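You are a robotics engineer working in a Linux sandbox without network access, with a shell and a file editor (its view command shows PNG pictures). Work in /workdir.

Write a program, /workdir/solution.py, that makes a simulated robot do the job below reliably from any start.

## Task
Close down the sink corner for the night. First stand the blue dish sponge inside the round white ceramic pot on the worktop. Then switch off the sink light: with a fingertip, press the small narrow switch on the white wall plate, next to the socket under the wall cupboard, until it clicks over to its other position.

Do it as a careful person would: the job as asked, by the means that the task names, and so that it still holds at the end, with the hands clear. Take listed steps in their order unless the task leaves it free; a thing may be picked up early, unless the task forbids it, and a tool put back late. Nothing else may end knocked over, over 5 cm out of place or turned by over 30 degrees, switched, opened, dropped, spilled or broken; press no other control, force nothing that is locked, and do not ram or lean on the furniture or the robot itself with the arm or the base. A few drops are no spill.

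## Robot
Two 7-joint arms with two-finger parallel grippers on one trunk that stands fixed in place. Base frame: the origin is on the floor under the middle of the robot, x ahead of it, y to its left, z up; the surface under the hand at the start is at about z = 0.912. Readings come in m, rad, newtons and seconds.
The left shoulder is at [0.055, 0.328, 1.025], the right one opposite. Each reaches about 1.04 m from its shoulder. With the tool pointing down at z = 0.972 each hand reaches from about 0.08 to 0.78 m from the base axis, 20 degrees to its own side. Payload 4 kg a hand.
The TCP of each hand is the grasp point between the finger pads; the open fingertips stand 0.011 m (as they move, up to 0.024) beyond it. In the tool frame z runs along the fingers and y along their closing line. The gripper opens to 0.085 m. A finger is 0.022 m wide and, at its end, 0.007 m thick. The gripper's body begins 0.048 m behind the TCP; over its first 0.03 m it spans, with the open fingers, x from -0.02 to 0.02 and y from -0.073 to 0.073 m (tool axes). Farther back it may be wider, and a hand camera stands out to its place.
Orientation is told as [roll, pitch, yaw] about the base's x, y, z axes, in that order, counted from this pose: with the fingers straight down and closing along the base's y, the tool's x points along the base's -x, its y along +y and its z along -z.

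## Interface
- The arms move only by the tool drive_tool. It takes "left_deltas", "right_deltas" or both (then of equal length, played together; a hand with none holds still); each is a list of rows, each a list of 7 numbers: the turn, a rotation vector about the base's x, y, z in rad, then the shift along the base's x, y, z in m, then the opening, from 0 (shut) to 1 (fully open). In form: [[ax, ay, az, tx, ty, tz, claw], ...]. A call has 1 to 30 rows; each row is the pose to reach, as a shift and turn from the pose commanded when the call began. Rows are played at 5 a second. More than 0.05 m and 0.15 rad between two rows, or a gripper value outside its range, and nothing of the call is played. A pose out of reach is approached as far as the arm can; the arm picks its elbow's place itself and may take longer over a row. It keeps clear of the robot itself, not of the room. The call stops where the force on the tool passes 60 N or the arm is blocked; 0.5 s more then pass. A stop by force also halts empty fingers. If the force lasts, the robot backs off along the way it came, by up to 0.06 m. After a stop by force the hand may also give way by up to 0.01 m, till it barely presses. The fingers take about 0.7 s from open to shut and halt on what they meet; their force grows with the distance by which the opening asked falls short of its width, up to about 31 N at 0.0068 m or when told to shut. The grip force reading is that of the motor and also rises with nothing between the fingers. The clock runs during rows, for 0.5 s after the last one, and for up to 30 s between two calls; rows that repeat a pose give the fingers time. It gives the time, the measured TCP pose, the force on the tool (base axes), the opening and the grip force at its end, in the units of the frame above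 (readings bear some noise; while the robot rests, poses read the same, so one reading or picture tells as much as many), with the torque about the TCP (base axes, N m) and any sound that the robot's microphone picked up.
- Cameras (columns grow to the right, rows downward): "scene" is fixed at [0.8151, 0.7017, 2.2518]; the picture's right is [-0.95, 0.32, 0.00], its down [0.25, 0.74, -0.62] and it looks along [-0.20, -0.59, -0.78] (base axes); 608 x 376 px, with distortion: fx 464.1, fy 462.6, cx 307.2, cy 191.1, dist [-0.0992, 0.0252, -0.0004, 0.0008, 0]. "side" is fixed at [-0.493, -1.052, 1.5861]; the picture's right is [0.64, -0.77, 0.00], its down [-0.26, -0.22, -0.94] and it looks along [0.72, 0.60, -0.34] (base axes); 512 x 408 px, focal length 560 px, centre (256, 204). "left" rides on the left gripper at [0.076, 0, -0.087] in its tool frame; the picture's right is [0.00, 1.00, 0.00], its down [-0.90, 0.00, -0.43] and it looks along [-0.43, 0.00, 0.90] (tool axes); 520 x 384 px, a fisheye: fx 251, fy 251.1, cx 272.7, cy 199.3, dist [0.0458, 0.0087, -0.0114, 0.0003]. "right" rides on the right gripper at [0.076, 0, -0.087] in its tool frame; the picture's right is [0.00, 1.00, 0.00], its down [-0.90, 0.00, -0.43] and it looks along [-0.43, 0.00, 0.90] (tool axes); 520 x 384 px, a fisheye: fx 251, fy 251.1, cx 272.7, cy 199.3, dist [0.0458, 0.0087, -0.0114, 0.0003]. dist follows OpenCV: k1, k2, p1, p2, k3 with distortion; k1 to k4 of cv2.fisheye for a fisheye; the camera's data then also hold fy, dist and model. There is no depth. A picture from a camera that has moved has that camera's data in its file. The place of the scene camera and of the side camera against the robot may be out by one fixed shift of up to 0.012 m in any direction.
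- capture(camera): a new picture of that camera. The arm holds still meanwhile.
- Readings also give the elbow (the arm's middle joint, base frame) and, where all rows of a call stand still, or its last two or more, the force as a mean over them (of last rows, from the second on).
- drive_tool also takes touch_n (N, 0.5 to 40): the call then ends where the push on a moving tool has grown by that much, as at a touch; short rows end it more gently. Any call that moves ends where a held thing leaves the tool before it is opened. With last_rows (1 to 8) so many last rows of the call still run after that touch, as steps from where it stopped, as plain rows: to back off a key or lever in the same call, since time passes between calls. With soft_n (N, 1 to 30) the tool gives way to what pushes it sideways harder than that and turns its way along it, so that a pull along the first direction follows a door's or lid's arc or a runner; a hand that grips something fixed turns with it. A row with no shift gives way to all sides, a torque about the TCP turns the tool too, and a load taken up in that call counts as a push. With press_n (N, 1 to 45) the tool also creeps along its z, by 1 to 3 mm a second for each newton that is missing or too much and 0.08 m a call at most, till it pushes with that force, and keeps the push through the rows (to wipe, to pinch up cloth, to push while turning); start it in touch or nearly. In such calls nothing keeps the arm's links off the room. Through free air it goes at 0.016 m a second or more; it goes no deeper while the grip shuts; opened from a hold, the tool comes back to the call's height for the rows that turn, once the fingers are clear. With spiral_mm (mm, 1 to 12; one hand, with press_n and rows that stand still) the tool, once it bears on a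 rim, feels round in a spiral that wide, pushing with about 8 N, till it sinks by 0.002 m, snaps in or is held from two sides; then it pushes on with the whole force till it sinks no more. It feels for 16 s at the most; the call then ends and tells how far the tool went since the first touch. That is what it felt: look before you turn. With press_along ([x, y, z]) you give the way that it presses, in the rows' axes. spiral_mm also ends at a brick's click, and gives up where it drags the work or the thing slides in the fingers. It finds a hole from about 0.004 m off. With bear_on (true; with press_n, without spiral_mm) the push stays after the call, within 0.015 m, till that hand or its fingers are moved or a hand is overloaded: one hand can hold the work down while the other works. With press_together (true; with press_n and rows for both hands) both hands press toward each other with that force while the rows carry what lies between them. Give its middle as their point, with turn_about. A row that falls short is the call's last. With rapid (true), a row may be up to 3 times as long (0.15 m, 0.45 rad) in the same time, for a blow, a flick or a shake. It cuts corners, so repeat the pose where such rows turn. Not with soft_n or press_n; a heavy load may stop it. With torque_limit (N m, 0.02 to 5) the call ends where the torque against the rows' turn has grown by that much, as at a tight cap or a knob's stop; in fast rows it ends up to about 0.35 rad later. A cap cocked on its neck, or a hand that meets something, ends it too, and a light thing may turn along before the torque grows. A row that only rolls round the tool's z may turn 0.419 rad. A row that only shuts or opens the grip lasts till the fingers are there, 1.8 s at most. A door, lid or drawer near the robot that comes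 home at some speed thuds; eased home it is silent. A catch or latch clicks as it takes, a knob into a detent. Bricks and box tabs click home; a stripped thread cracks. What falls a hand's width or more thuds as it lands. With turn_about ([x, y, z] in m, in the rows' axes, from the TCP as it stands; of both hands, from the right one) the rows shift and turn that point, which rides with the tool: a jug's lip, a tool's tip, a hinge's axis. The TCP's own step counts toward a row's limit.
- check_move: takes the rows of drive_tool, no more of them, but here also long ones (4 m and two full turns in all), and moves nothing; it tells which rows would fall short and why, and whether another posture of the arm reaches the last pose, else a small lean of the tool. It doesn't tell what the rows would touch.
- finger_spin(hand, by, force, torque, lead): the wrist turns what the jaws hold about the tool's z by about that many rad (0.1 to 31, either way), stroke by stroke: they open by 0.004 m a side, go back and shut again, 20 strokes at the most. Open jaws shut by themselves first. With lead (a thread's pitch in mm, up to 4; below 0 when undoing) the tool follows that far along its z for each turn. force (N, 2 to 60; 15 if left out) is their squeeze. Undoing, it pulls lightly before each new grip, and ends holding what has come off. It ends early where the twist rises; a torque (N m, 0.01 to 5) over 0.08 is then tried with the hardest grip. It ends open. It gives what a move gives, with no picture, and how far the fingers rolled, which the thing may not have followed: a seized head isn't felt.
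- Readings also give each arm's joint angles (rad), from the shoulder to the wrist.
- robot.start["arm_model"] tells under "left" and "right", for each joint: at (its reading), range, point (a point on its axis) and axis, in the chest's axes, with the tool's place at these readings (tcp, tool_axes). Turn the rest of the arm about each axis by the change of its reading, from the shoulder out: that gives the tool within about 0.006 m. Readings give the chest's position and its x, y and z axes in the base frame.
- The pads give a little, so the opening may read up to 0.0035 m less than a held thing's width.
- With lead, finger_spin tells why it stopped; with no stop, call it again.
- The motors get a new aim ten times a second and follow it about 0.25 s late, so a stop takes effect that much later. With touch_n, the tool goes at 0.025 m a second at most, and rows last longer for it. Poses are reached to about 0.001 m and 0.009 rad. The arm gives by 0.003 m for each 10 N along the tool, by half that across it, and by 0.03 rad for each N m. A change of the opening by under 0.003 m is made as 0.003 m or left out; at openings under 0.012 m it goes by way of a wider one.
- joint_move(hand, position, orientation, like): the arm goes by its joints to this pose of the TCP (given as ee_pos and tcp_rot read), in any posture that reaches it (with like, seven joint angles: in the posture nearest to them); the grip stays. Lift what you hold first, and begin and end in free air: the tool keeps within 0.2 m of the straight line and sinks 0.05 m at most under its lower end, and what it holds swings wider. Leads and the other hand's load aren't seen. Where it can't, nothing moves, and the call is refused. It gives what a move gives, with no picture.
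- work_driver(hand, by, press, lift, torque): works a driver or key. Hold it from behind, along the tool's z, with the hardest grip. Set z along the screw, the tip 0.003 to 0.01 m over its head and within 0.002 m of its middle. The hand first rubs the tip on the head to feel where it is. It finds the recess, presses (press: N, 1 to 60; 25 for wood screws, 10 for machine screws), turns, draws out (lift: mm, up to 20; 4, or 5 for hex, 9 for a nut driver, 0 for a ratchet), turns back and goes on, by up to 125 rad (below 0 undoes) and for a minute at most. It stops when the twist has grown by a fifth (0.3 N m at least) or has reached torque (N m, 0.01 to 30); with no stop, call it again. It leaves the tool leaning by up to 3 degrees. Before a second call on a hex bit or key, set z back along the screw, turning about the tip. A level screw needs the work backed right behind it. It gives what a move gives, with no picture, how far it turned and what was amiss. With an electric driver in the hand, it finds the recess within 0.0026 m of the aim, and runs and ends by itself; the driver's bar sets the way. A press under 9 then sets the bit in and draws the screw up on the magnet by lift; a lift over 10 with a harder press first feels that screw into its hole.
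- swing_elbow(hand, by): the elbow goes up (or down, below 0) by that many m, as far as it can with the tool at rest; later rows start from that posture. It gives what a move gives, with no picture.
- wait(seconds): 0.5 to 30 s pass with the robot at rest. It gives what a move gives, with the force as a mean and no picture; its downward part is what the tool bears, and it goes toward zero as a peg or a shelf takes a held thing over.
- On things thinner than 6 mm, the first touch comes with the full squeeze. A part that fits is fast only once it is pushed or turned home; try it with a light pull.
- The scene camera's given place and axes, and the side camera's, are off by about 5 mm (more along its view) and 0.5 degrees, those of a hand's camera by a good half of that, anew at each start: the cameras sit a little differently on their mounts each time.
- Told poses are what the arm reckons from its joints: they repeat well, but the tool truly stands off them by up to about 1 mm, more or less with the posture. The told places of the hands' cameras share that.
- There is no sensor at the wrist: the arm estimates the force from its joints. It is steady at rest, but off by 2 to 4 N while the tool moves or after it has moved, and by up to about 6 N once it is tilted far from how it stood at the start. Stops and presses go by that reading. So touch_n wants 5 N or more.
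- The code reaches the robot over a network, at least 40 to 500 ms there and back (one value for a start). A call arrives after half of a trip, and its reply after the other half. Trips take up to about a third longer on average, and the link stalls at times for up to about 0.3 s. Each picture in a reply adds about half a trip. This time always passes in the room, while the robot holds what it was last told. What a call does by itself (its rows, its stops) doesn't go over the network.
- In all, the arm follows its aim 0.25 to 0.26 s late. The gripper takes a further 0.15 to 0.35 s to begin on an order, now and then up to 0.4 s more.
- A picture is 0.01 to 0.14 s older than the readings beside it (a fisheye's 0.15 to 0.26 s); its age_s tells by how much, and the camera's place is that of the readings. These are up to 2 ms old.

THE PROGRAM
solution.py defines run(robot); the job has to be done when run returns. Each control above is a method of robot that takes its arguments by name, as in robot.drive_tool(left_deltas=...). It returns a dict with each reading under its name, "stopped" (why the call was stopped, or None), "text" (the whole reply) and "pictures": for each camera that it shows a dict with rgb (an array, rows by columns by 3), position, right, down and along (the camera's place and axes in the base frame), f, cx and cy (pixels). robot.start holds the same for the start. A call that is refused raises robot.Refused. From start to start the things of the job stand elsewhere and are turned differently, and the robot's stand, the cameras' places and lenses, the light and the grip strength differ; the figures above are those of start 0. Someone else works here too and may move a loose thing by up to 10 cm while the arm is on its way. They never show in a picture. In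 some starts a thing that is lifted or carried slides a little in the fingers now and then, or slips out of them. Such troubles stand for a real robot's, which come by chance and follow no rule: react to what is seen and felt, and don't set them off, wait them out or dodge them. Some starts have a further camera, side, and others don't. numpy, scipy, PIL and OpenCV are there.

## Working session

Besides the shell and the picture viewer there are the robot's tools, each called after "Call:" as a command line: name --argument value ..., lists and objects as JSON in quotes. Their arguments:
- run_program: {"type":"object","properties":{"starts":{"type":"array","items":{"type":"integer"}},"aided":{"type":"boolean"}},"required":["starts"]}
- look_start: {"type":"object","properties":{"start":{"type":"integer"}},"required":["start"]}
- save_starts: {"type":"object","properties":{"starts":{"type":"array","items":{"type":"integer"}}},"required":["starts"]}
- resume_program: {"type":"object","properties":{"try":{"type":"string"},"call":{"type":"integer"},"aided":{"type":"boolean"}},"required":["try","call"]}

Start 0 reads:
time_s: 0.0
left_ee_pos: [0.3738, 0.3354, 1.1295]
left_tcp_rot: [0.0, -0.002, 0.0]
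left_force: [0.0, 0.0, 0.0]
left_wrist_torque: [0.0, 0.0, 0.0]
left_finger_gap: 0.0852
left_grip_force: 0.1
left_joint angles: [-1.909, -0.372, -1.342, 1.567, -0.365, 1.655, -2.59]
left_elbow: [0.103, 0.177, 1.414]
right_ee_pos: [0.1637, -0.6556, 1.1291]
right_tcp_rot: [0.0, 0.0, 0.0]
right_force: [0.0, 0.0, 0.0]
right_wrist_torque: [0.0, 0.0, 0.0]
right_finger_gap: 0.0852
right_grip_force: 0.1
right_joint angles: [-1.716, 0.089, -0.499, 1.511, 0.042, 1.553, -1.923]
right_elbow: [0.049, -0.3631, 1.4439]
chest position: [0.0, 0.0003, 1.025]
chest axes: [[1.0, 0.0, 0.0], [0.0, 1.0, 0.0], [0.0, 0.0, 1.0]]
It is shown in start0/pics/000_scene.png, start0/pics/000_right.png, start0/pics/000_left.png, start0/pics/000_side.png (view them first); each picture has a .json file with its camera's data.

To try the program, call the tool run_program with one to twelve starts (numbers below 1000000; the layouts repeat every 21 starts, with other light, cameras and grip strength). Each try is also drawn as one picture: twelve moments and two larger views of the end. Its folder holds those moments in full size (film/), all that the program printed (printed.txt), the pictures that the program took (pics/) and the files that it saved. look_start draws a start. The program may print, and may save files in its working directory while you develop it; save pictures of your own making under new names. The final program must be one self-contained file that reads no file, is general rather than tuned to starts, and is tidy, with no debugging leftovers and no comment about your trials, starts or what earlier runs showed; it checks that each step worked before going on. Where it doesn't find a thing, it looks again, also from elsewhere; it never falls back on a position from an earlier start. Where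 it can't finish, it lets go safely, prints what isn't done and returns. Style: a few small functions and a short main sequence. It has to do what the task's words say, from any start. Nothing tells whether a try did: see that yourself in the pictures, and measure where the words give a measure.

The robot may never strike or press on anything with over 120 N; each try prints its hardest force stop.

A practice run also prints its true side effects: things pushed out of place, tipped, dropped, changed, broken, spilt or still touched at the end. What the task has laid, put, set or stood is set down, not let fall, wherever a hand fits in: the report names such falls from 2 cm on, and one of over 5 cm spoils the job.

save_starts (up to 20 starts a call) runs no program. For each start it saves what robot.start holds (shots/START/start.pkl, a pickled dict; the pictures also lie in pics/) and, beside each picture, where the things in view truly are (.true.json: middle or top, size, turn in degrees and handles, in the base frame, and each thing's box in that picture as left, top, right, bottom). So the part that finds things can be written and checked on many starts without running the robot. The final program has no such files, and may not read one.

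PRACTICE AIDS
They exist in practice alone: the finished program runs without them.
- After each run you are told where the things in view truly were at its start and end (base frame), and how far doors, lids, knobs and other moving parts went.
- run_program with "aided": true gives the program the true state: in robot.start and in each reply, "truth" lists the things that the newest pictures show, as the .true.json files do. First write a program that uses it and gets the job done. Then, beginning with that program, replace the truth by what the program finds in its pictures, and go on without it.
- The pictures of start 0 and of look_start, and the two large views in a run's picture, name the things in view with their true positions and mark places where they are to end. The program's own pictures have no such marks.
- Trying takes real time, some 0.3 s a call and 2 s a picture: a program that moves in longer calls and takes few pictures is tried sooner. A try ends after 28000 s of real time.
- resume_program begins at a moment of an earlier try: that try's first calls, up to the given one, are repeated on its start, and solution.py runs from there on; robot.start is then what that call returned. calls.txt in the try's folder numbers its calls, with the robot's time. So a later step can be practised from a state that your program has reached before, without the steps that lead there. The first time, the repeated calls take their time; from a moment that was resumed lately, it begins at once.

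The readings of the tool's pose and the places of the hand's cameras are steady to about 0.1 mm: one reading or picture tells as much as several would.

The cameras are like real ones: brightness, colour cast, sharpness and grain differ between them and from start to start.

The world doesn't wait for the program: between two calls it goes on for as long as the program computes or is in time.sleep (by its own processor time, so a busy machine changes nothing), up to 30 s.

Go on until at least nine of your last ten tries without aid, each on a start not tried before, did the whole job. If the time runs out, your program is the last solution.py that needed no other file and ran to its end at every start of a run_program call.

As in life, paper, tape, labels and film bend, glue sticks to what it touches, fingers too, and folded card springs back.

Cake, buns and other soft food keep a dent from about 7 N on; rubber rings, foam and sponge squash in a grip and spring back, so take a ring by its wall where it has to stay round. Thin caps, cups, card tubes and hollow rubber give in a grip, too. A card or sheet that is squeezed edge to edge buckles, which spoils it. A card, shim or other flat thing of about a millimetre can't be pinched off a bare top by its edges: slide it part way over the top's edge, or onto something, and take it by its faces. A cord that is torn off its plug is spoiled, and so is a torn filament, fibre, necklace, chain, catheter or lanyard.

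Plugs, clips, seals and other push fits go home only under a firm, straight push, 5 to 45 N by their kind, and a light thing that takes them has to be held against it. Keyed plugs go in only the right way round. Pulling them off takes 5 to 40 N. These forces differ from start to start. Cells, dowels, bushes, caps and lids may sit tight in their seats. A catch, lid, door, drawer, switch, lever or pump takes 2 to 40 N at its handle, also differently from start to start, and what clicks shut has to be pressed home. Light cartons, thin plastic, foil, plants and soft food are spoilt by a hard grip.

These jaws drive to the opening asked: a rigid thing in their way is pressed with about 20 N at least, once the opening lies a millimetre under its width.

```bash
cd /workdir; ls -laR . | head -50; for f in start0/pics/*.json; do echo $f; cat $f; echo; done; nproc; free -g; python3 -c "import cv2, numpy, scipy; print(cv2.__version__, numpy.__version__, scipy.__version__)"; pip list 2>/dev/null | head -60
```

```text
.:
total 16
drwxr-xr-x  4 agent agent 4096 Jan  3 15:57 .
drwxr-xr-x 22 root  root  4096 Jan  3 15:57 ..
drwxr-xr-x  2 agent agent 4096 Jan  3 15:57 pics
drwxr-xr-x  3 agent agent 4096 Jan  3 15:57 start0

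./pics:
total 8
drwxr-xr-x 2 agent agent 4096 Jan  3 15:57 .
drwxr-xr-x 4 agent agent 4096 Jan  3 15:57 ..

./start0:
total 12
drwxr-xr-x 3 agent agent 4096 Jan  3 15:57 .
drwxr-xr-x 4 agent agent 4096 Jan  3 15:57 ..
drwxr-xr-x 2 agent agent 4096 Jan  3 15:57 pics

./start0/pics:
total 1276
drwxr-xr-x 2 agent agent   4096 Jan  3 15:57 .
drwxr-xr-x 3 agent agent   4096 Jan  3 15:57 ..
-rw-r--r-- 1 agent agent    269 Jan  1  1970 000_left.json
-rw-r--r-- 1 agent agent 241956 Jan  1  1970 000_left.png
-rw-r--r-- 1 agent agent    273 Jan  1  1970 000_right.json
-rw-r--r-- 1 agent agent 303441 Jan  1  1970 000_right.png
-rw-r--r-- 1 agent agent    275 Jan  1  1970 000_scene.json
-rw-r--r-- 1 agent agent 332754 Jan  1  1970 000_scene.png
-rw-r--r-- 1 agent agent    198 Jan  1  1970 000_side.json
-rw-r--r-- 1 agent agent 390014 Jan  1  1970 000_side.png
start0/pics/000_left.json
{"position": [0.2973, 0.3356, 1.2155], "right": [-0.0012, 1.0, -0.0004], "down": [0.9013, 0.0012, 0.4333], "along": [0.4333, 0.0, -0.9013], "f": 251.0, "cx": 272.7, "cy": 199.3, "fy": 251.1, "dist": [0.0458, 0.0087, -0.0114, 0.0003], "model": "fisheye", "age_s": 0.199}
start0/pics/000_right.json
{"position": [0.0871, -0.6554, 1.2162], "right": [-0.0017, 1.0, -0.0004], "down": [0.9023, 0.0017, 0.4313], "along": [0.4313, 0.0004, -0.9023], "f": 251.0, "cx": 272.7, "cy": 199.3, "fy": 251.1, "dist": [0.0458, 0.0087, -0.0114, 0.0003], "model": "fisheye", "age_s": 0.226}
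start0/pics/000_scene.json
{"position": [0.8151, 0.7017, 2.2518], "right": [-0.947, 0.3211, 0.0], "down": [0.2514, 0.7416, -0.6219], "along": [-0.1997, -0.589, -0.7831], "f": 464.1, "cx": 307.2, "cy": 191.1, "fy": 462.6, "dist": [-0.0992, 0.0252, -0.0004, 0.0008, 0], "model": "radial", "age_s": 0.142}
start0/pics/000_side.json
{"position": [-0.493, -1.052, 1.5861], "right": [0.6359, -0.7717, 0.0], "down": [-0.2648, -0.2182, -0.9393], "along": [0.7249, 0.5973, -0.3431], "f": 560.5, "cx": 256.0, "cy": 204.0, "age_s": 0.129}
2
               total        used        free      shared  buff/cache   available
Mem:               3           0           3           0           0           3
Swap:              0           0           0
4.12.0 2.3.5 1.16.1
```

View /workdir/start0/pics/000_scene.png

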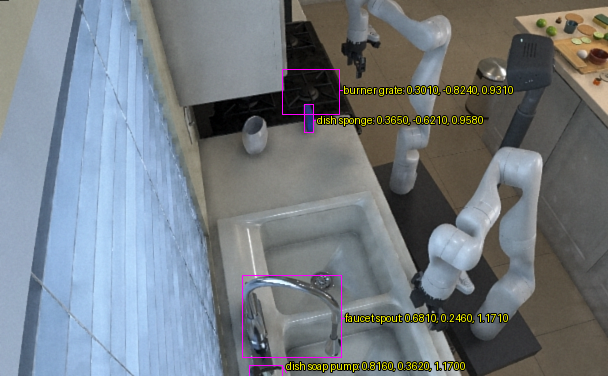

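View /workdir/start0/pics/000_right.png

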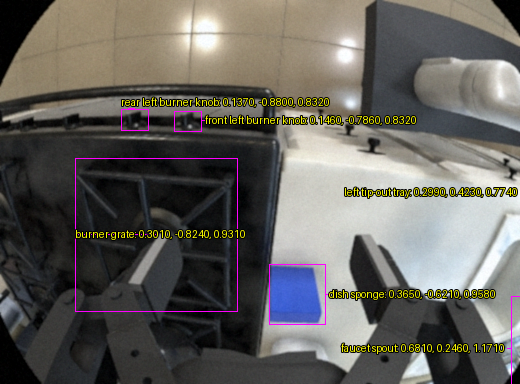

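View /workdir/start0/pics/000_left.png

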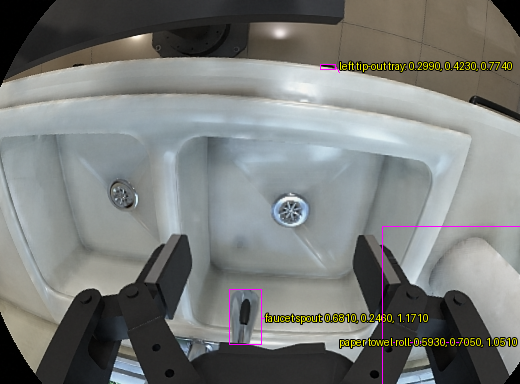

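View /workdir/start0/pics/000_side.png

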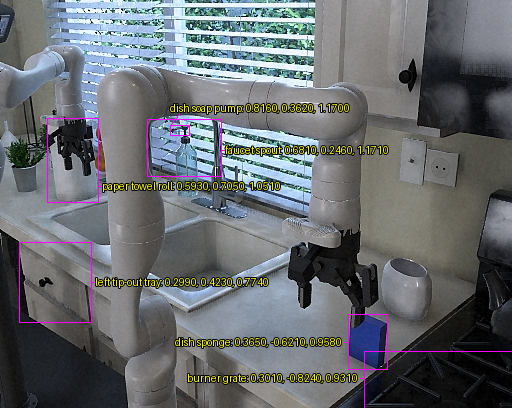

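Call:
save_starts --starts '[0,1,2,3,4,5,6,7,8,9,10,11,12,13,14,15,16,17,18,19]'

```text
shots/0: start.pkl, pics/000_scene.true.json, pics/000_right.true.json, pics/000_left.true.json, pics/000_side.true.json
shots/1: start.pkl, pics/000_scene.true.json, pics/000_right.true.json, pics/000_left.true.json, pics/000_side.true.json
shots/2: start.pkl, pics/000_scene.true.json, pics/000_right.true.json, pics/000_left.true.json, pics/000_side.true.json
shots/3: start.pkl, pics/000_scene.true.json, pics/000_right.true.json, pics/000_left.true.json, pics/000_side.true.json
shots/4: start.pkl, pics/000_scene.true.json, pics/000_right.true.json, pics/000_left.true.json, pics/000_side.true.json
shots/5: start.pkl, pics/000_scene.true.json, pics/000_right.true.json, pics/000_left.true.json, pics/000_side.true.json
shots/6: start.pkl, pics/000_scene.true.json, pics/000_right.true.json, pics/000_left.true.json, pics/000_side.true.json
shots/7: start.pkl, pics/000_scene.true.json, pics/000_right.true.json, pics/000_left.true.json, pics/000_side.true.json
shots/8: start.pkl, pics/000_scene.true.json, pics/000_right.true.json, pics/000_left.true.json, pics/000_side.true.json
shots/9: start.pkl, pics/000_scene.true.json, pics/000_right.true.json, pics/000_left.true.json, pics/000_side.true.json
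shots/10: start.pkl, pics/000_scene.true.json, pics/000_right.true.json, pics/000_left.true.json, pics/000_side.true.json
shots/11: start.pkl, pics/000_scene.true.json, pics/000_right.true.json, pics/000_left.true.json, pics/000_side.true.json
shots/12: start.pkl, pics/000_scene.true.json, pics/000_right.true.json, pics/000_left.true.json, pics/000_side.true.json
shots/13: start.pkl, pics/000_scene.true.json, pics/000_right.true.json, pics/000_left.true.json, pics/000_side.true.json
shots/14: start.pkl, pics/000_scene.true.json, pics/000_right.true.json, pics/000_left.true.json, pics/000_side.true.json
shots/15: start.pkl, pics/000_scene.true.json, pics/000_right.true.json, pics/000_left.true.json, pics/000_side.true.json
shots/16: start.pkl, pics/000_scene.true.json, pics/000_right.true.json, pics/000_left.true.json, pics/000_side.true.json
shots/17: start.pkl, pics/000_scene.true.json, pics/000_right.true.json, pics/000_left.true.json, pics/000_side.true.json
shots/18: start.pkl, pics/000_scene.true.json, pics/000_right.true.json, pics/000_left.true.json, pics/000_side.true.json
shots/19: start.pkl, pics/000_scene.true.json, pics/000_right.true.json, pics/000_left.true.json, pics/000_side.true.json
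```

Call:
look_start --start 1

```text
time_s: 0.0
left_ee_pos: [0.374, 0.3348, 1.1297]
left_tcp_rot: [0.0, -0.002, 0.0]
left_force: [0.0, 0.0, 0.0]
left_wrist_torque: [0.0, 0.0, 0.0]
left_finger_gap: 0.0853
left_grip_force: 0.2
left_joint angles: [-1.911, -0.379, -1.337, 1.567, -0.37, 1.658, -2.585]
left_elbow: [0.104, 0.174, 1.413]
right_ee_pos: [0.3738, -0.3355, 1.129]
right_tcp_rot: [0.0, 0.0, 0.0]
right_force: [0.0, 0.0, 0.0]
right_wrist_torque: [0.0, 0.0, 0.0]
right_finger_gap: 0.0853
right_grip_force: 0.1
right_joint angles: [1.391, 0.365, 1.937, 1.621, -0.34, 1.651, -2.601]
right_elbow: [0.1019, -0.1791, 1.416]
chest position: [-0.0001, 0.0, 1.0247]
chest axes: [[1.0, 0.0, 0.0], [0.0, 1.0, 0.0], [0.0, 0.0, 1.0]]
pictures: runs/002_start1/pics/000_scene.png, runs/002_start1/pics/000_right.png, runs/002_start1/pics/000_left.png, runs/002_start1/pics/000_side.png
```

```bash
cd /workdir; ls -R shots/0 runs; for f in shots/0/pics/*.true.json; do echo $f; cat $f; echo; done; python3 -c "
import pickle
s=pickle.load(open('shots/0/start.pkl','rb'))
for k,v in s.items():
    if k=='pictures':
        for c,p in v.items(): print(c,{a:(b if a!='rgb' else b.shape) for a,b in p.items()})
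    else: print(k,repr(v))
"
```

```text
runs:
002_start1

runs/002_start1:
pics

runs/002_start1/pics:
000_left.json
000_left.png
000_right.json
000_right.png
000_scene.json
000_scene.png
000_side.json
000_side.png

shots/0:
pics
start.pkl

shots/0/pics:
000_left.json
000_left.png
000_left.true.json
000_right.json
000_right.png
000_right.true.json
000_scene.json
000_scene.png
000_scene.true.json
000_side.json
000_side.png
000_side.true.json
shots/0/pics/000_left.true.json
{"time_s": 0.0, "things": [{"name": "dish sponge", "centre": [0.365, -0.621, 0.958], "corners": [[0.372, -0.654, 0.994], [0.377, -0.59, 0.994], [0.358, -0.588, 0.925], [0.352, -0.652, 0.926]], "top_z": 1.004}, {"name": "burner grate", "centre": [0.301, -0.824, 0.931], "size": [0.227, 0.227, 0.039], "yaw": -95.0, "tilt": 0, "foot_top_z": [0.912, 0.951]}, {"name": "faucet spout", "centre": [0.681, 0.246, 1.171], "handles": [[0.604, 0.292, 1.105]], "moves": "turns", "axis": [0.0, 0.0, 1.0], "pivot": [0.794, 0.178, 0.924], "now": 0.0, "shut_open": [-10.0, 85.0], "box": [229, 289, 261, 344]}, {"name": "front left burner knob", "centre": [0.146, -0.786, 0.832], "handles": [[0.135, -0.785, 0.832]], "moves": "turns", "axis": [-1.0, 0.09, 0.0], "pivot": [0.156, -0.787, 0.832], "now": 0.0, "shut_open": [0.0, 160.0]}, {"name": "left tip-out tray", "centre": [0.299, 0.423, 0.774], "handles": [[0.263, 0.427, 0.775]], "moves": "turns", "axis": [-0.09, -1.0, 0.0], "pivot": [0.312, 0.635, 0.716], "now": -0.0, "shut_open": [0.0, 42.0], "box": [320, 64, 335, 69]}, {"name": "rear left burner knob", "centre": [0.137, -0.88, 0.832], "handles": [[0.126, -0.879, 0.832]], "moves": "turns", "axis": [-1.0, 0.09, 0.0], "pivot": [0.147, -0.881, 0.832], "now": 0.0, "shut_open": [0.0, 160.0]}, {"name": "paper towel roll", "centre":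 [0.593, 0.705, 1.051], "size": [0.146, 0.142, 0.279], "yaw": -95.0, "tilt": 0, "foot_top_z": [0.912, 1.191], "box": [382, 226, 571, 462]}, {"name": "dish soap pump", "centre": [0.816, 0.362, 1.17], "handles": [[0.826, 0.361, 1.179]], "moves": "slides", "axis": [0.0, 0.0, -1.0], "now": -0.0, "shut_open": [0.0, 0.016]}]}
shots/0/pics/000_right.true.json
{"time_s": 0.0, "things": [{"name": "dish sponge", "centre": [0.365, -0.621, 0.958], "corners": [[0.372, -0.654, 0.994], [0.377, -0.59, 0.994], [0.358, -0.588, 0.925], [0.352, -0.652, 0.926]], "top_z": 1.004, "box": [269, 264, 325, 324]}, {"name": "burner grate", "centre": [0.301, -0.824, 0.931], "size": [0.227, 0.227, 0.039], "yaw": -95.0, "tilt": 0, "foot_top_z": [0.912, 0.951], "box": [75, 158, 237, 311]}, {"name": "faucet spout", "centre": [0.681, 0.246, 1.171], "handles": [[0.604, 0.292, 1.105]], "moves": "turns", "axis": [0.0, 0.0, 1.0], "pivot": [0.794, 0.178, 0.924], "now": 0.0, "shut_open": [-10.0, 85.0], "box": [511, 296, 561, 402]}, {"name": "front left burner knob", "centre": [0.146, -0.786, 0.832], "handles": [[0.135, -0.785, 0.832]], "moves": "turns", "axis": [-1.0, 0.09, 0.0], "pivot": [0.156, -0.787, 0.832], "now": 0.0, "shut_open": [0.0, 160.0], "box": [174, 111, 201, 131]}, {"name": "left tip-out tray", "centre": [0.299, 0.423, 0.774], "handles": [[0.263, 0.427, 0.775]], "moves": "turns", "axis": [-0.09, -1.0, 0.0], "pivot": [0.312, 0.635, 0.716], "now": -0.0, "shut_open": [0.0, 42.0], "box": [541, 185, 572, 199]}, {"name": "rear left burner knob", "centre": [0.137, -0.88, 0.832], "handles": [[0.126, -0.879, 0.832]], "moves": "turns", "axis": [-1.0, 0.09, 0.0], "pivot": [0.147, -0.881, 0.832], "now": 0.0, "shut_open": [0.0, 160.0], "box": [121, 109, 148, 130]}, {"name": "paper towel roll", "centre": [0.593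, 0.705, 1.051], "size": [0.146, 0.142, 0.279], "yaw": -95.0, "tilt": 0, "foot_top_z": [0.912, 1.191]}, {"name": "dish soap pump", "centre": [0.816, 0.362, 1.17], "handles": [[0.826, 0.361, 1.179]], "moves": "slides", "axis": [0.0, 0.0, -1.0], "now": -0.0, "shut_open": [0.0, 0.016]}]}
shots/0/pics/000_scene.true.json
{"time_s": 0.0, "things": [{"name": "dish sponge", "centre": [0.365, -0.621, 0.958], "corners": [[0.372, -0.654, 0.994], [0.377, -0.59, 0.994], [0.358, -0.588, 0.925], [0.352, -0.652, 0.926]], "top_z": 1.004, "box": [304, 104, 313, 132]}, {"name": "burner grate", "centre": [0.301, -0.824, 0.931], "size": [0.227, 0.227, 0.039], "yaw": -95.0, "tilt": 0, "foot_top_z": [0.912, 0.951], "box": [282, 69, 339, 114]}, {"name": "faucet spout", "centre": [0.681, 0.246, 1.171], "handles": [[0.604, 0.292, 1.105]], "moves": "turns", "axis": [0.0, 0.0, 1.0], "pivot": [0.794, 0.178, 0.924], "now": 0.0, "shut_open": [-10.0, 85.0], "box": [242, 275, 341, 357]}, {"name": "front left burner knob", "centre": [0.146, -0.786, 0.832], "handles": [[0.135, -0.785, 0.832]], "moves": "turns", "axis": [-1.0, 0.09, 0.0], "pivot": [0.156, -0.787, 0.832], "now": 0.0, "shut_open": [0.0, 160.0]}, {"name": "left tip-out tray", "centre": [0.299, 0.423, 0.774], "handles": [[0.263, 0.427, 0.775]], "moves": "turns", "axis": [-0.09, -1.0, 0.0], "pivot": [0.312, 0.635, 0.716], "now": -0.0, "shut_open": [0.0, 42.0]}, {"name": "rear left burner knob", "centre": [0.137, -0.88, 0.832], "handles": [[0.126, -0.879, 0.832]], "moves": "turns", "axis": [-1.0, 0.09, 0.0], "pivot": [0.147, -0.881, 0.832], "now": 0.0, "shut_open": [0.0, 160.0]}, {"name": "paper towel roll", "centre": [0.593, 0.705, 1.051], "size": [0.146, 0.142, 0.279], "yaw": -95.0, "tilt": 0, "foot_top_z": [0.912, 1.191]}, {"name": "dish soap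 pump", "centre": [0.816, 0.362, 1.17], "handles": [[0.826, 0.361, 1.179]], "moves": "slides", "axis": [0.0, 0.0, -1.0], "now": -0.0, "shut_open": [0.0, 0.016], "box": [249, 365, 282, 379]}]}
shots/0/pics/000_side.true.json
{"time_s": 0.0, "things": [{"name": "dish sponge", "centre": [0.365, -0.621, 0.958], "corners": [[0.372, -0.654, 0.994], [0.377, -0.59, 0.994], [0.358, -0.588, 0.925], [0.352, -0.652, 0.926]], "top_z": 1.004, "box": [348, 314, 387, 369]}, {"name": "burner grate", "centre": [0.301, -0.824, 0.931], "size": [0.227, 0.227, 0.039], "yaw": -95.0, "tilt": 0, "foot_top_z": [0.912, 0.951], "box": [364, 351, 512, 408]}, {"name": "faucet spout", "centre": [0.681, 0.246, 1.171], "handles": [[0.604, 0.292, 1.105]], "moves": "turns", "axis": [0.0, 0.0, 1.0], "pivot": [0.794, 0.178, 0.924], "now": 0.0, "shut_open": [-10.0, 85.0], "box": [147, 119, 221, 176]}, {"name": "front left burner knob", "centre": [0.146, -0.786, 0.832], "handles": [[0.135, -0.785, 0.832]], "moves": "turns", "axis": [-1.0, 0.09, 0.0], "pivot": [0.156, -0.787, 0.832], "now": 0.0, "shut_open": [0.0, 160.0]}, {"name": "left tip-out tray", "centre": [0.299, 0.423, 0.774], "handles": [[0.263, 0.427, 0.775]], "moves": "turns", "axis": [-0.09, -1.0, 0.0], "pivot": [0.312, 0.635, 0.716], "now": -0.0, "shut_open": [0.0, 42.0], "box": [19, 242, 91, 322]}, {"name": "rear left burner knob", "centre": [0.137, -0.88, 0.832], "handles": [[0.126, -0.879, 0.832]], "moves": "turns", "axis": [-1.0, 0.09, 0.0], "pivot": [0.147, -0.881, 0.832], "now": 0.0, "shut_open": [0.0, 160.0]}, {"name": "paper towel roll", "centre": [0.593, 0.705, 1.051], "size": [0.146, 0.142, 0.279], "yaw": -95.0, "tilt": 0, "foot_top_z": [0.912, 1.191], "box": [47, 118, 98, 202]}, {"name": "dish soap pump", "centre": [0.816, 0.362, 1.17],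 "handles": [[0.826, 0.361, 1.179]], "moves": "slides", "axis": [0.0, 0.0, -1.0], "now": -0.0, "shut_open": [0.0, 0.016], "box": [170, 125, 189, 135]}]}
stopped None
text 'time_s: 0.0\nleft_ee_pos: [0.3738, 0.3354, 1.1295]\nleft_tcp_rot: [0.0, -0.002, 0.0]\nleft_force: [0.0, 0.0, 0.0]\nleft_wrist_torque: [0.0, 0.0, 0.0]\nleft_finger_gap: 0.0852\nleft_grip_force: 0.1\nleft_joint angles: [-1.909, -0.372, -1.342, 1.567, -0.365, 1.655, -2.59]\nleft_elbow: [0.103, 0.177, 1.414]\nright_ee_pos: [0.1637, -0.6556, 1.1291]\nright_tcp_rot: [0.0, 0.0, 0.0]\nright_force: [0.0, 0.0, 0.0]\nright_wrist_torque: [0.0, 0.0, 0.0]\nright_finger_gap: 0.0852\nright_grip_force: 0.1\nright_joint angles: [-1.716, 0.089, -0.499, 1.511, 0.042, 1.553, -1.923]\nright_elbow: [0.049, -0.3631, 1.4439]\nchest position: [0.0, 0.0003, 1.025]\nchest axes: [[1.0, 0.0, 0.0], [0.0, 1.0, 0.0], [0.0, 0.0, 1.0]]'
time_s 0.0
left_ee_pos [0.3738, 0.3354, 1.1295]
left_tcp_rot [0.0, -0.002, 0.0]
left_force [0.0, 0.0, 0.0]
left_wrist_torque [0.0, 0.0, 0.0]
left_finger_gap 0.0852
left_grip_force 0.1
left_joint angles [-1.909, -0.372, -1.342, 1.567, -0.365, 1.655, -2.59]
left_elbow [0.103, 0.177, 1.414]
right_ee_pos [0.1637, -0.6556, 1.1291]
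right_tcp_rot [0.0, 0.0, 0.0]
right_force [0.0, 0.0, 0.0]
right_wrist_torque [0.0, 0.0, 0.0]
right_finger_gap 0.0852
right_grip_force 0.1
right_joint angles [-1.716, 0.089, -0.499, 1.511, 0.042, 1.553, -1.923]
right_elbow [0.049, -0.3631, 1.4439]
chest position [0.0, 0.0003, 1.025]
chest axes [[1.0, 0.0, 0.0], [0.0, 1.0, 0.0], [0.0, 0.0, 1.0]]
scene {'position': array([0.8151, 0.7017, 2.2518]), 'right': array([-0.947 ,  0.3211,  0.    ]), 'down': array([ 0.2514,  0.7416, -0.6219]), 'along': array([-0.1997, -0.589 , -0.7831]), 'f': 464.1, 'cx': 307.2, 'cy': 191.1, 'fy': 462.6, 'dist': array([-0.0992,  0.0252, -0.0004,  0.0008,  0.    ]), 'model': 'radial', 'age_s': 0.142, 'rgb': (376, 608, 3)}
right {'position': array([ 0.0871, -0.6554,  1.2162]), 'right': array([-1.7e-03,  1.0e+00, -4.0e-04]), 'down': array([0.9023, 0.0017, 0.4313]), 'along': array([ 4.313e-01,  4.000e-04, -9.023e-01]), 'f': 251.0, 'cx': 272.7, 'cy': 199.3, 'fy': 251.1, 'dist': array([ 0.0458,  0.0087, -0.0114,  0.0003]), 'model': 'fisheye', 'age_s': 0.226, 'rgb': (384, 520, 3)}
left {'position': array([0.2973, 0.3356, 1.2155]), 'right': array([-1.2e-03,  1.0e+00, -4.0e-04]), 'down': array([0.9013, 0.0012, 0.4333]), 'along': array([ 0.4333,  0.    , -0.9013]), 'f': 251.0, 'cx': 272.7, 'cy': 199.3, 'fy': 251.1, 'dist': array([ 0.0458,  0.0087, -0.0114,  0.0003]), 'model': 'fisheye', 'age_s': 0.199, 'rgb': (384, 520, 3)}
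side {'position': array([-0.493 , -1.052 ,  1.5861]), 'right': array([ 0.6359, -0.7717,  0.    ]), 'down': array([-0.2648, -0.2182, -0.9393]), 'along': array([ 0.7249,  0.5973, -0.3431]), 'f': 560.5, 'cx': 256.0, 'cy': 204.0, 'age_s': 0.129, 'rgb': (408, 512, 3)}
arm_model {'left': {'at': [-1.90887, -0.37228, -1.34251, 1.56748, -0.36408, 1.65457, -2.59094], 'range': [[-3.05433, 3.05433], [-2.19911, 2.19911], [-3.05433, 3.05433], [0.03491, 2.53073], [-3.05433, 3.05433], [-2.04204, 2.04204], [-3.05433, 3.05433]], 'point': [[0.06, 0.33, -0.1284], [0.0549, 0.3282, 0.0], [0.0743, 0.2539, 0.196], [0.103, 0.1767, 0.3897], [0.2833, 0.2803, 0.4052], [0.3733, 0.3354, 0.4142], [0.3737, 0.3353, 0.2468]], 'axis': [[0.0, 0.0, -1.0], [-0.9434, -0.3317, 0.0], [0.1206, -0.3431, 0.9315], [-0.5144, 0.7809, 0.3543], [0.8494, 0.5208, 0.0853], [-0.5227, 0.8525, -0.0005], [0.0017, 0.0005, -1.0]], 'slides': [False, False, False, False, False, False, False], 'tcp': [0.374, 0.3353, 0.1047], 'tool_axes': [[-1.0, 0.0006, -0.0017], [0.0006, 1.0, 0.0005], [0.0017, 0.0005, -1.0]]}, 'right': {'at': [-1.71653, 0.08831, -0.49864, 1.51128, 0.04224, 1.55317, -1.92283], 'range': [[-3.05433, 3.05433], [-2.19911, 2.19911], [-3.05433, 3.05433], [0.03491, 2.53073], [-3.05433, 3.05433], [-2.04204, 2.04204], [-3.05433, 3.05433]], 'point': [[0.06, -0.33, -0.1284], [0.0547, -0.3292, 0.0], [0.0457, -0.3466, 0.2096], [0.049, -0.3628, 0.4194], [0.1268, -0.5562, 0.4159], [0.1635, -0.6556, 0.414], [0.1636, -0.6555, 0.2465]], 'axis': [[0.0, 0.0, 1.0], [0.9894, -0.1452, 0.0], [0.0128, 0.0872, -0.9961], [0.9381, 0.3438, 0.0422], [-0.3448, 0.9385, 0.018], [0.9387, 0.3448, 0.0], [0.0001, -0.0003, 1.0]], 'slides': [False, False, False, False, False, False, False], 'tcp': [0.1636, -0.6554, 0.1045], 'tool_axes': [[-1.0, 0.0, 0.0001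], [0.0, 1.0, 0.0003], [-0.0001, 0.0003, -1.0]]}}
```

View /workdir/runs/002_start1/pics/000_scene.png

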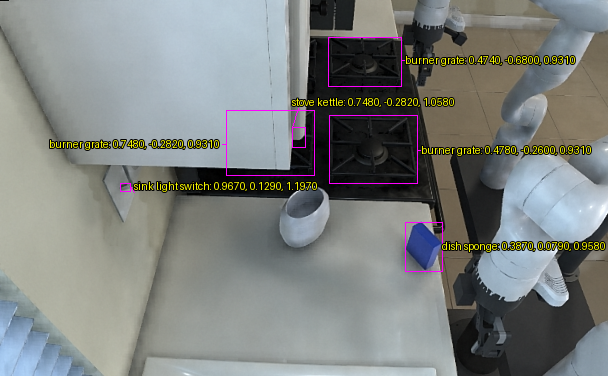

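View /workdir/runs/002_start1/pics/000_side.png

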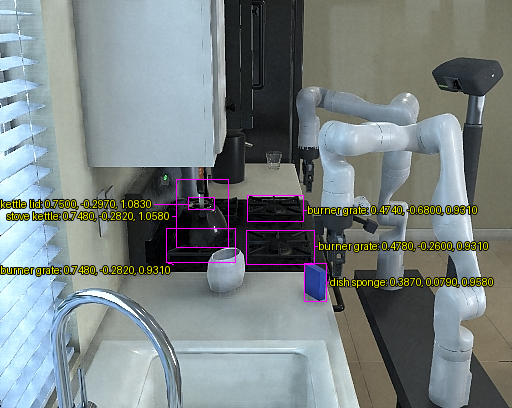

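Call:
save_starts --starts '[20,21,22,23,24,25,26,27,28,29,30,31,32,33,34,35,36,37,38,39]'

```text
shots/20: start.pkl, pics/000_scene.true.json, pics/000_right.true.json, pics/000_left.true.json, pics/000_side.true.json
shots/21: start.pkl, pics/000_scene.true.json, pics/000_right.true.json, pics/000_left.true.json, pics/000_side.true.json
shots/22: start.pkl, pics/000_scene.true.json, pics/000_right.true.json, pics/000_left.true.json, pics/000_side.true.json
shots/23: start.pkl, pics/000_scene.true.json, pics/000_right.true.json, pics/000_left.true.json, pics/000_side.true.json
shots/24: start.pkl, pics/000_scene.true.json, pics/000_right.true.json, pics/000_left.true.json, pics/000_side.true.json
shots/25: start.pkl, pics/000_scene.true.json, pics/000_right.true.json, pics/000_left.true.json, pics/000_side.true.json
shots/26: start.pkl, pics/000_scene.true.json, pics/000_right.true.json, pics/000_left.true.json, pics/000_side.true.json
shots/27: start.pkl, pics/000_scene.true.json, pics/000_right.true.json, pics/000_left.true.json, pics/000_side.true.json
shots/28: start.pkl, pics/000_scene.true.json, pics/000_right.true.json, pics/000_left.true.json, pics/000_side.true.json
shots/29: start.pkl, pics/000_scene.true.json, pics/000_right.true.json, pics/000_left.true.json, pics/000_side.true.json
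shots/30: start.pkl, pics/000_scene.true.json, pics/000_right.true.json, pics/000_left.true.json, pics/000_side.true.json
shots/31: start.pkl, pics/000_scene.true.json, pics/000_right.true.json, pics/000_left.true.json, pics/000_side.true.json
shots/32: start.pkl, pics/000_scene.true.json, pics/000_right.true.json, pics/000_left.true.json, pics/000_side.true.json
shots/33: start.pkl, pics/000_scene.true.json, pics/000_right.true.json, pics/000_left.true.json, pics/000_side.true.json
shots/34: start.pkl, pics/000_scene.true.json, pics/000_right.true.json, pics/000_left.true.json, pics/000_side.true.json
shots/35: start.pkl, pics/000_scene.true.json, pics/000_right.true.json, pics/000_left.true.json, pics/000_side.true.json
shots/36: start.pkl, pics/000_scene.true.json, pics/000_right.true.json, pics/000_left.true.json, pics/000_side.true.json
shots/37: start.pkl, pics/000_scene.true.json, pics/000_right.true.json, pics/000_left.true.json, pics/000_side.true.json
shots/38: start.pkl, pics/000_scene.true.json, pics/000_right.true.json, pics/000_left.true.json, pics/000_side.true.json
shots/39: start.pkl, pics/000_scene.true.json, pics/000_right.true.json, pics/000_left.true.json, pics/000_side.true.json
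```

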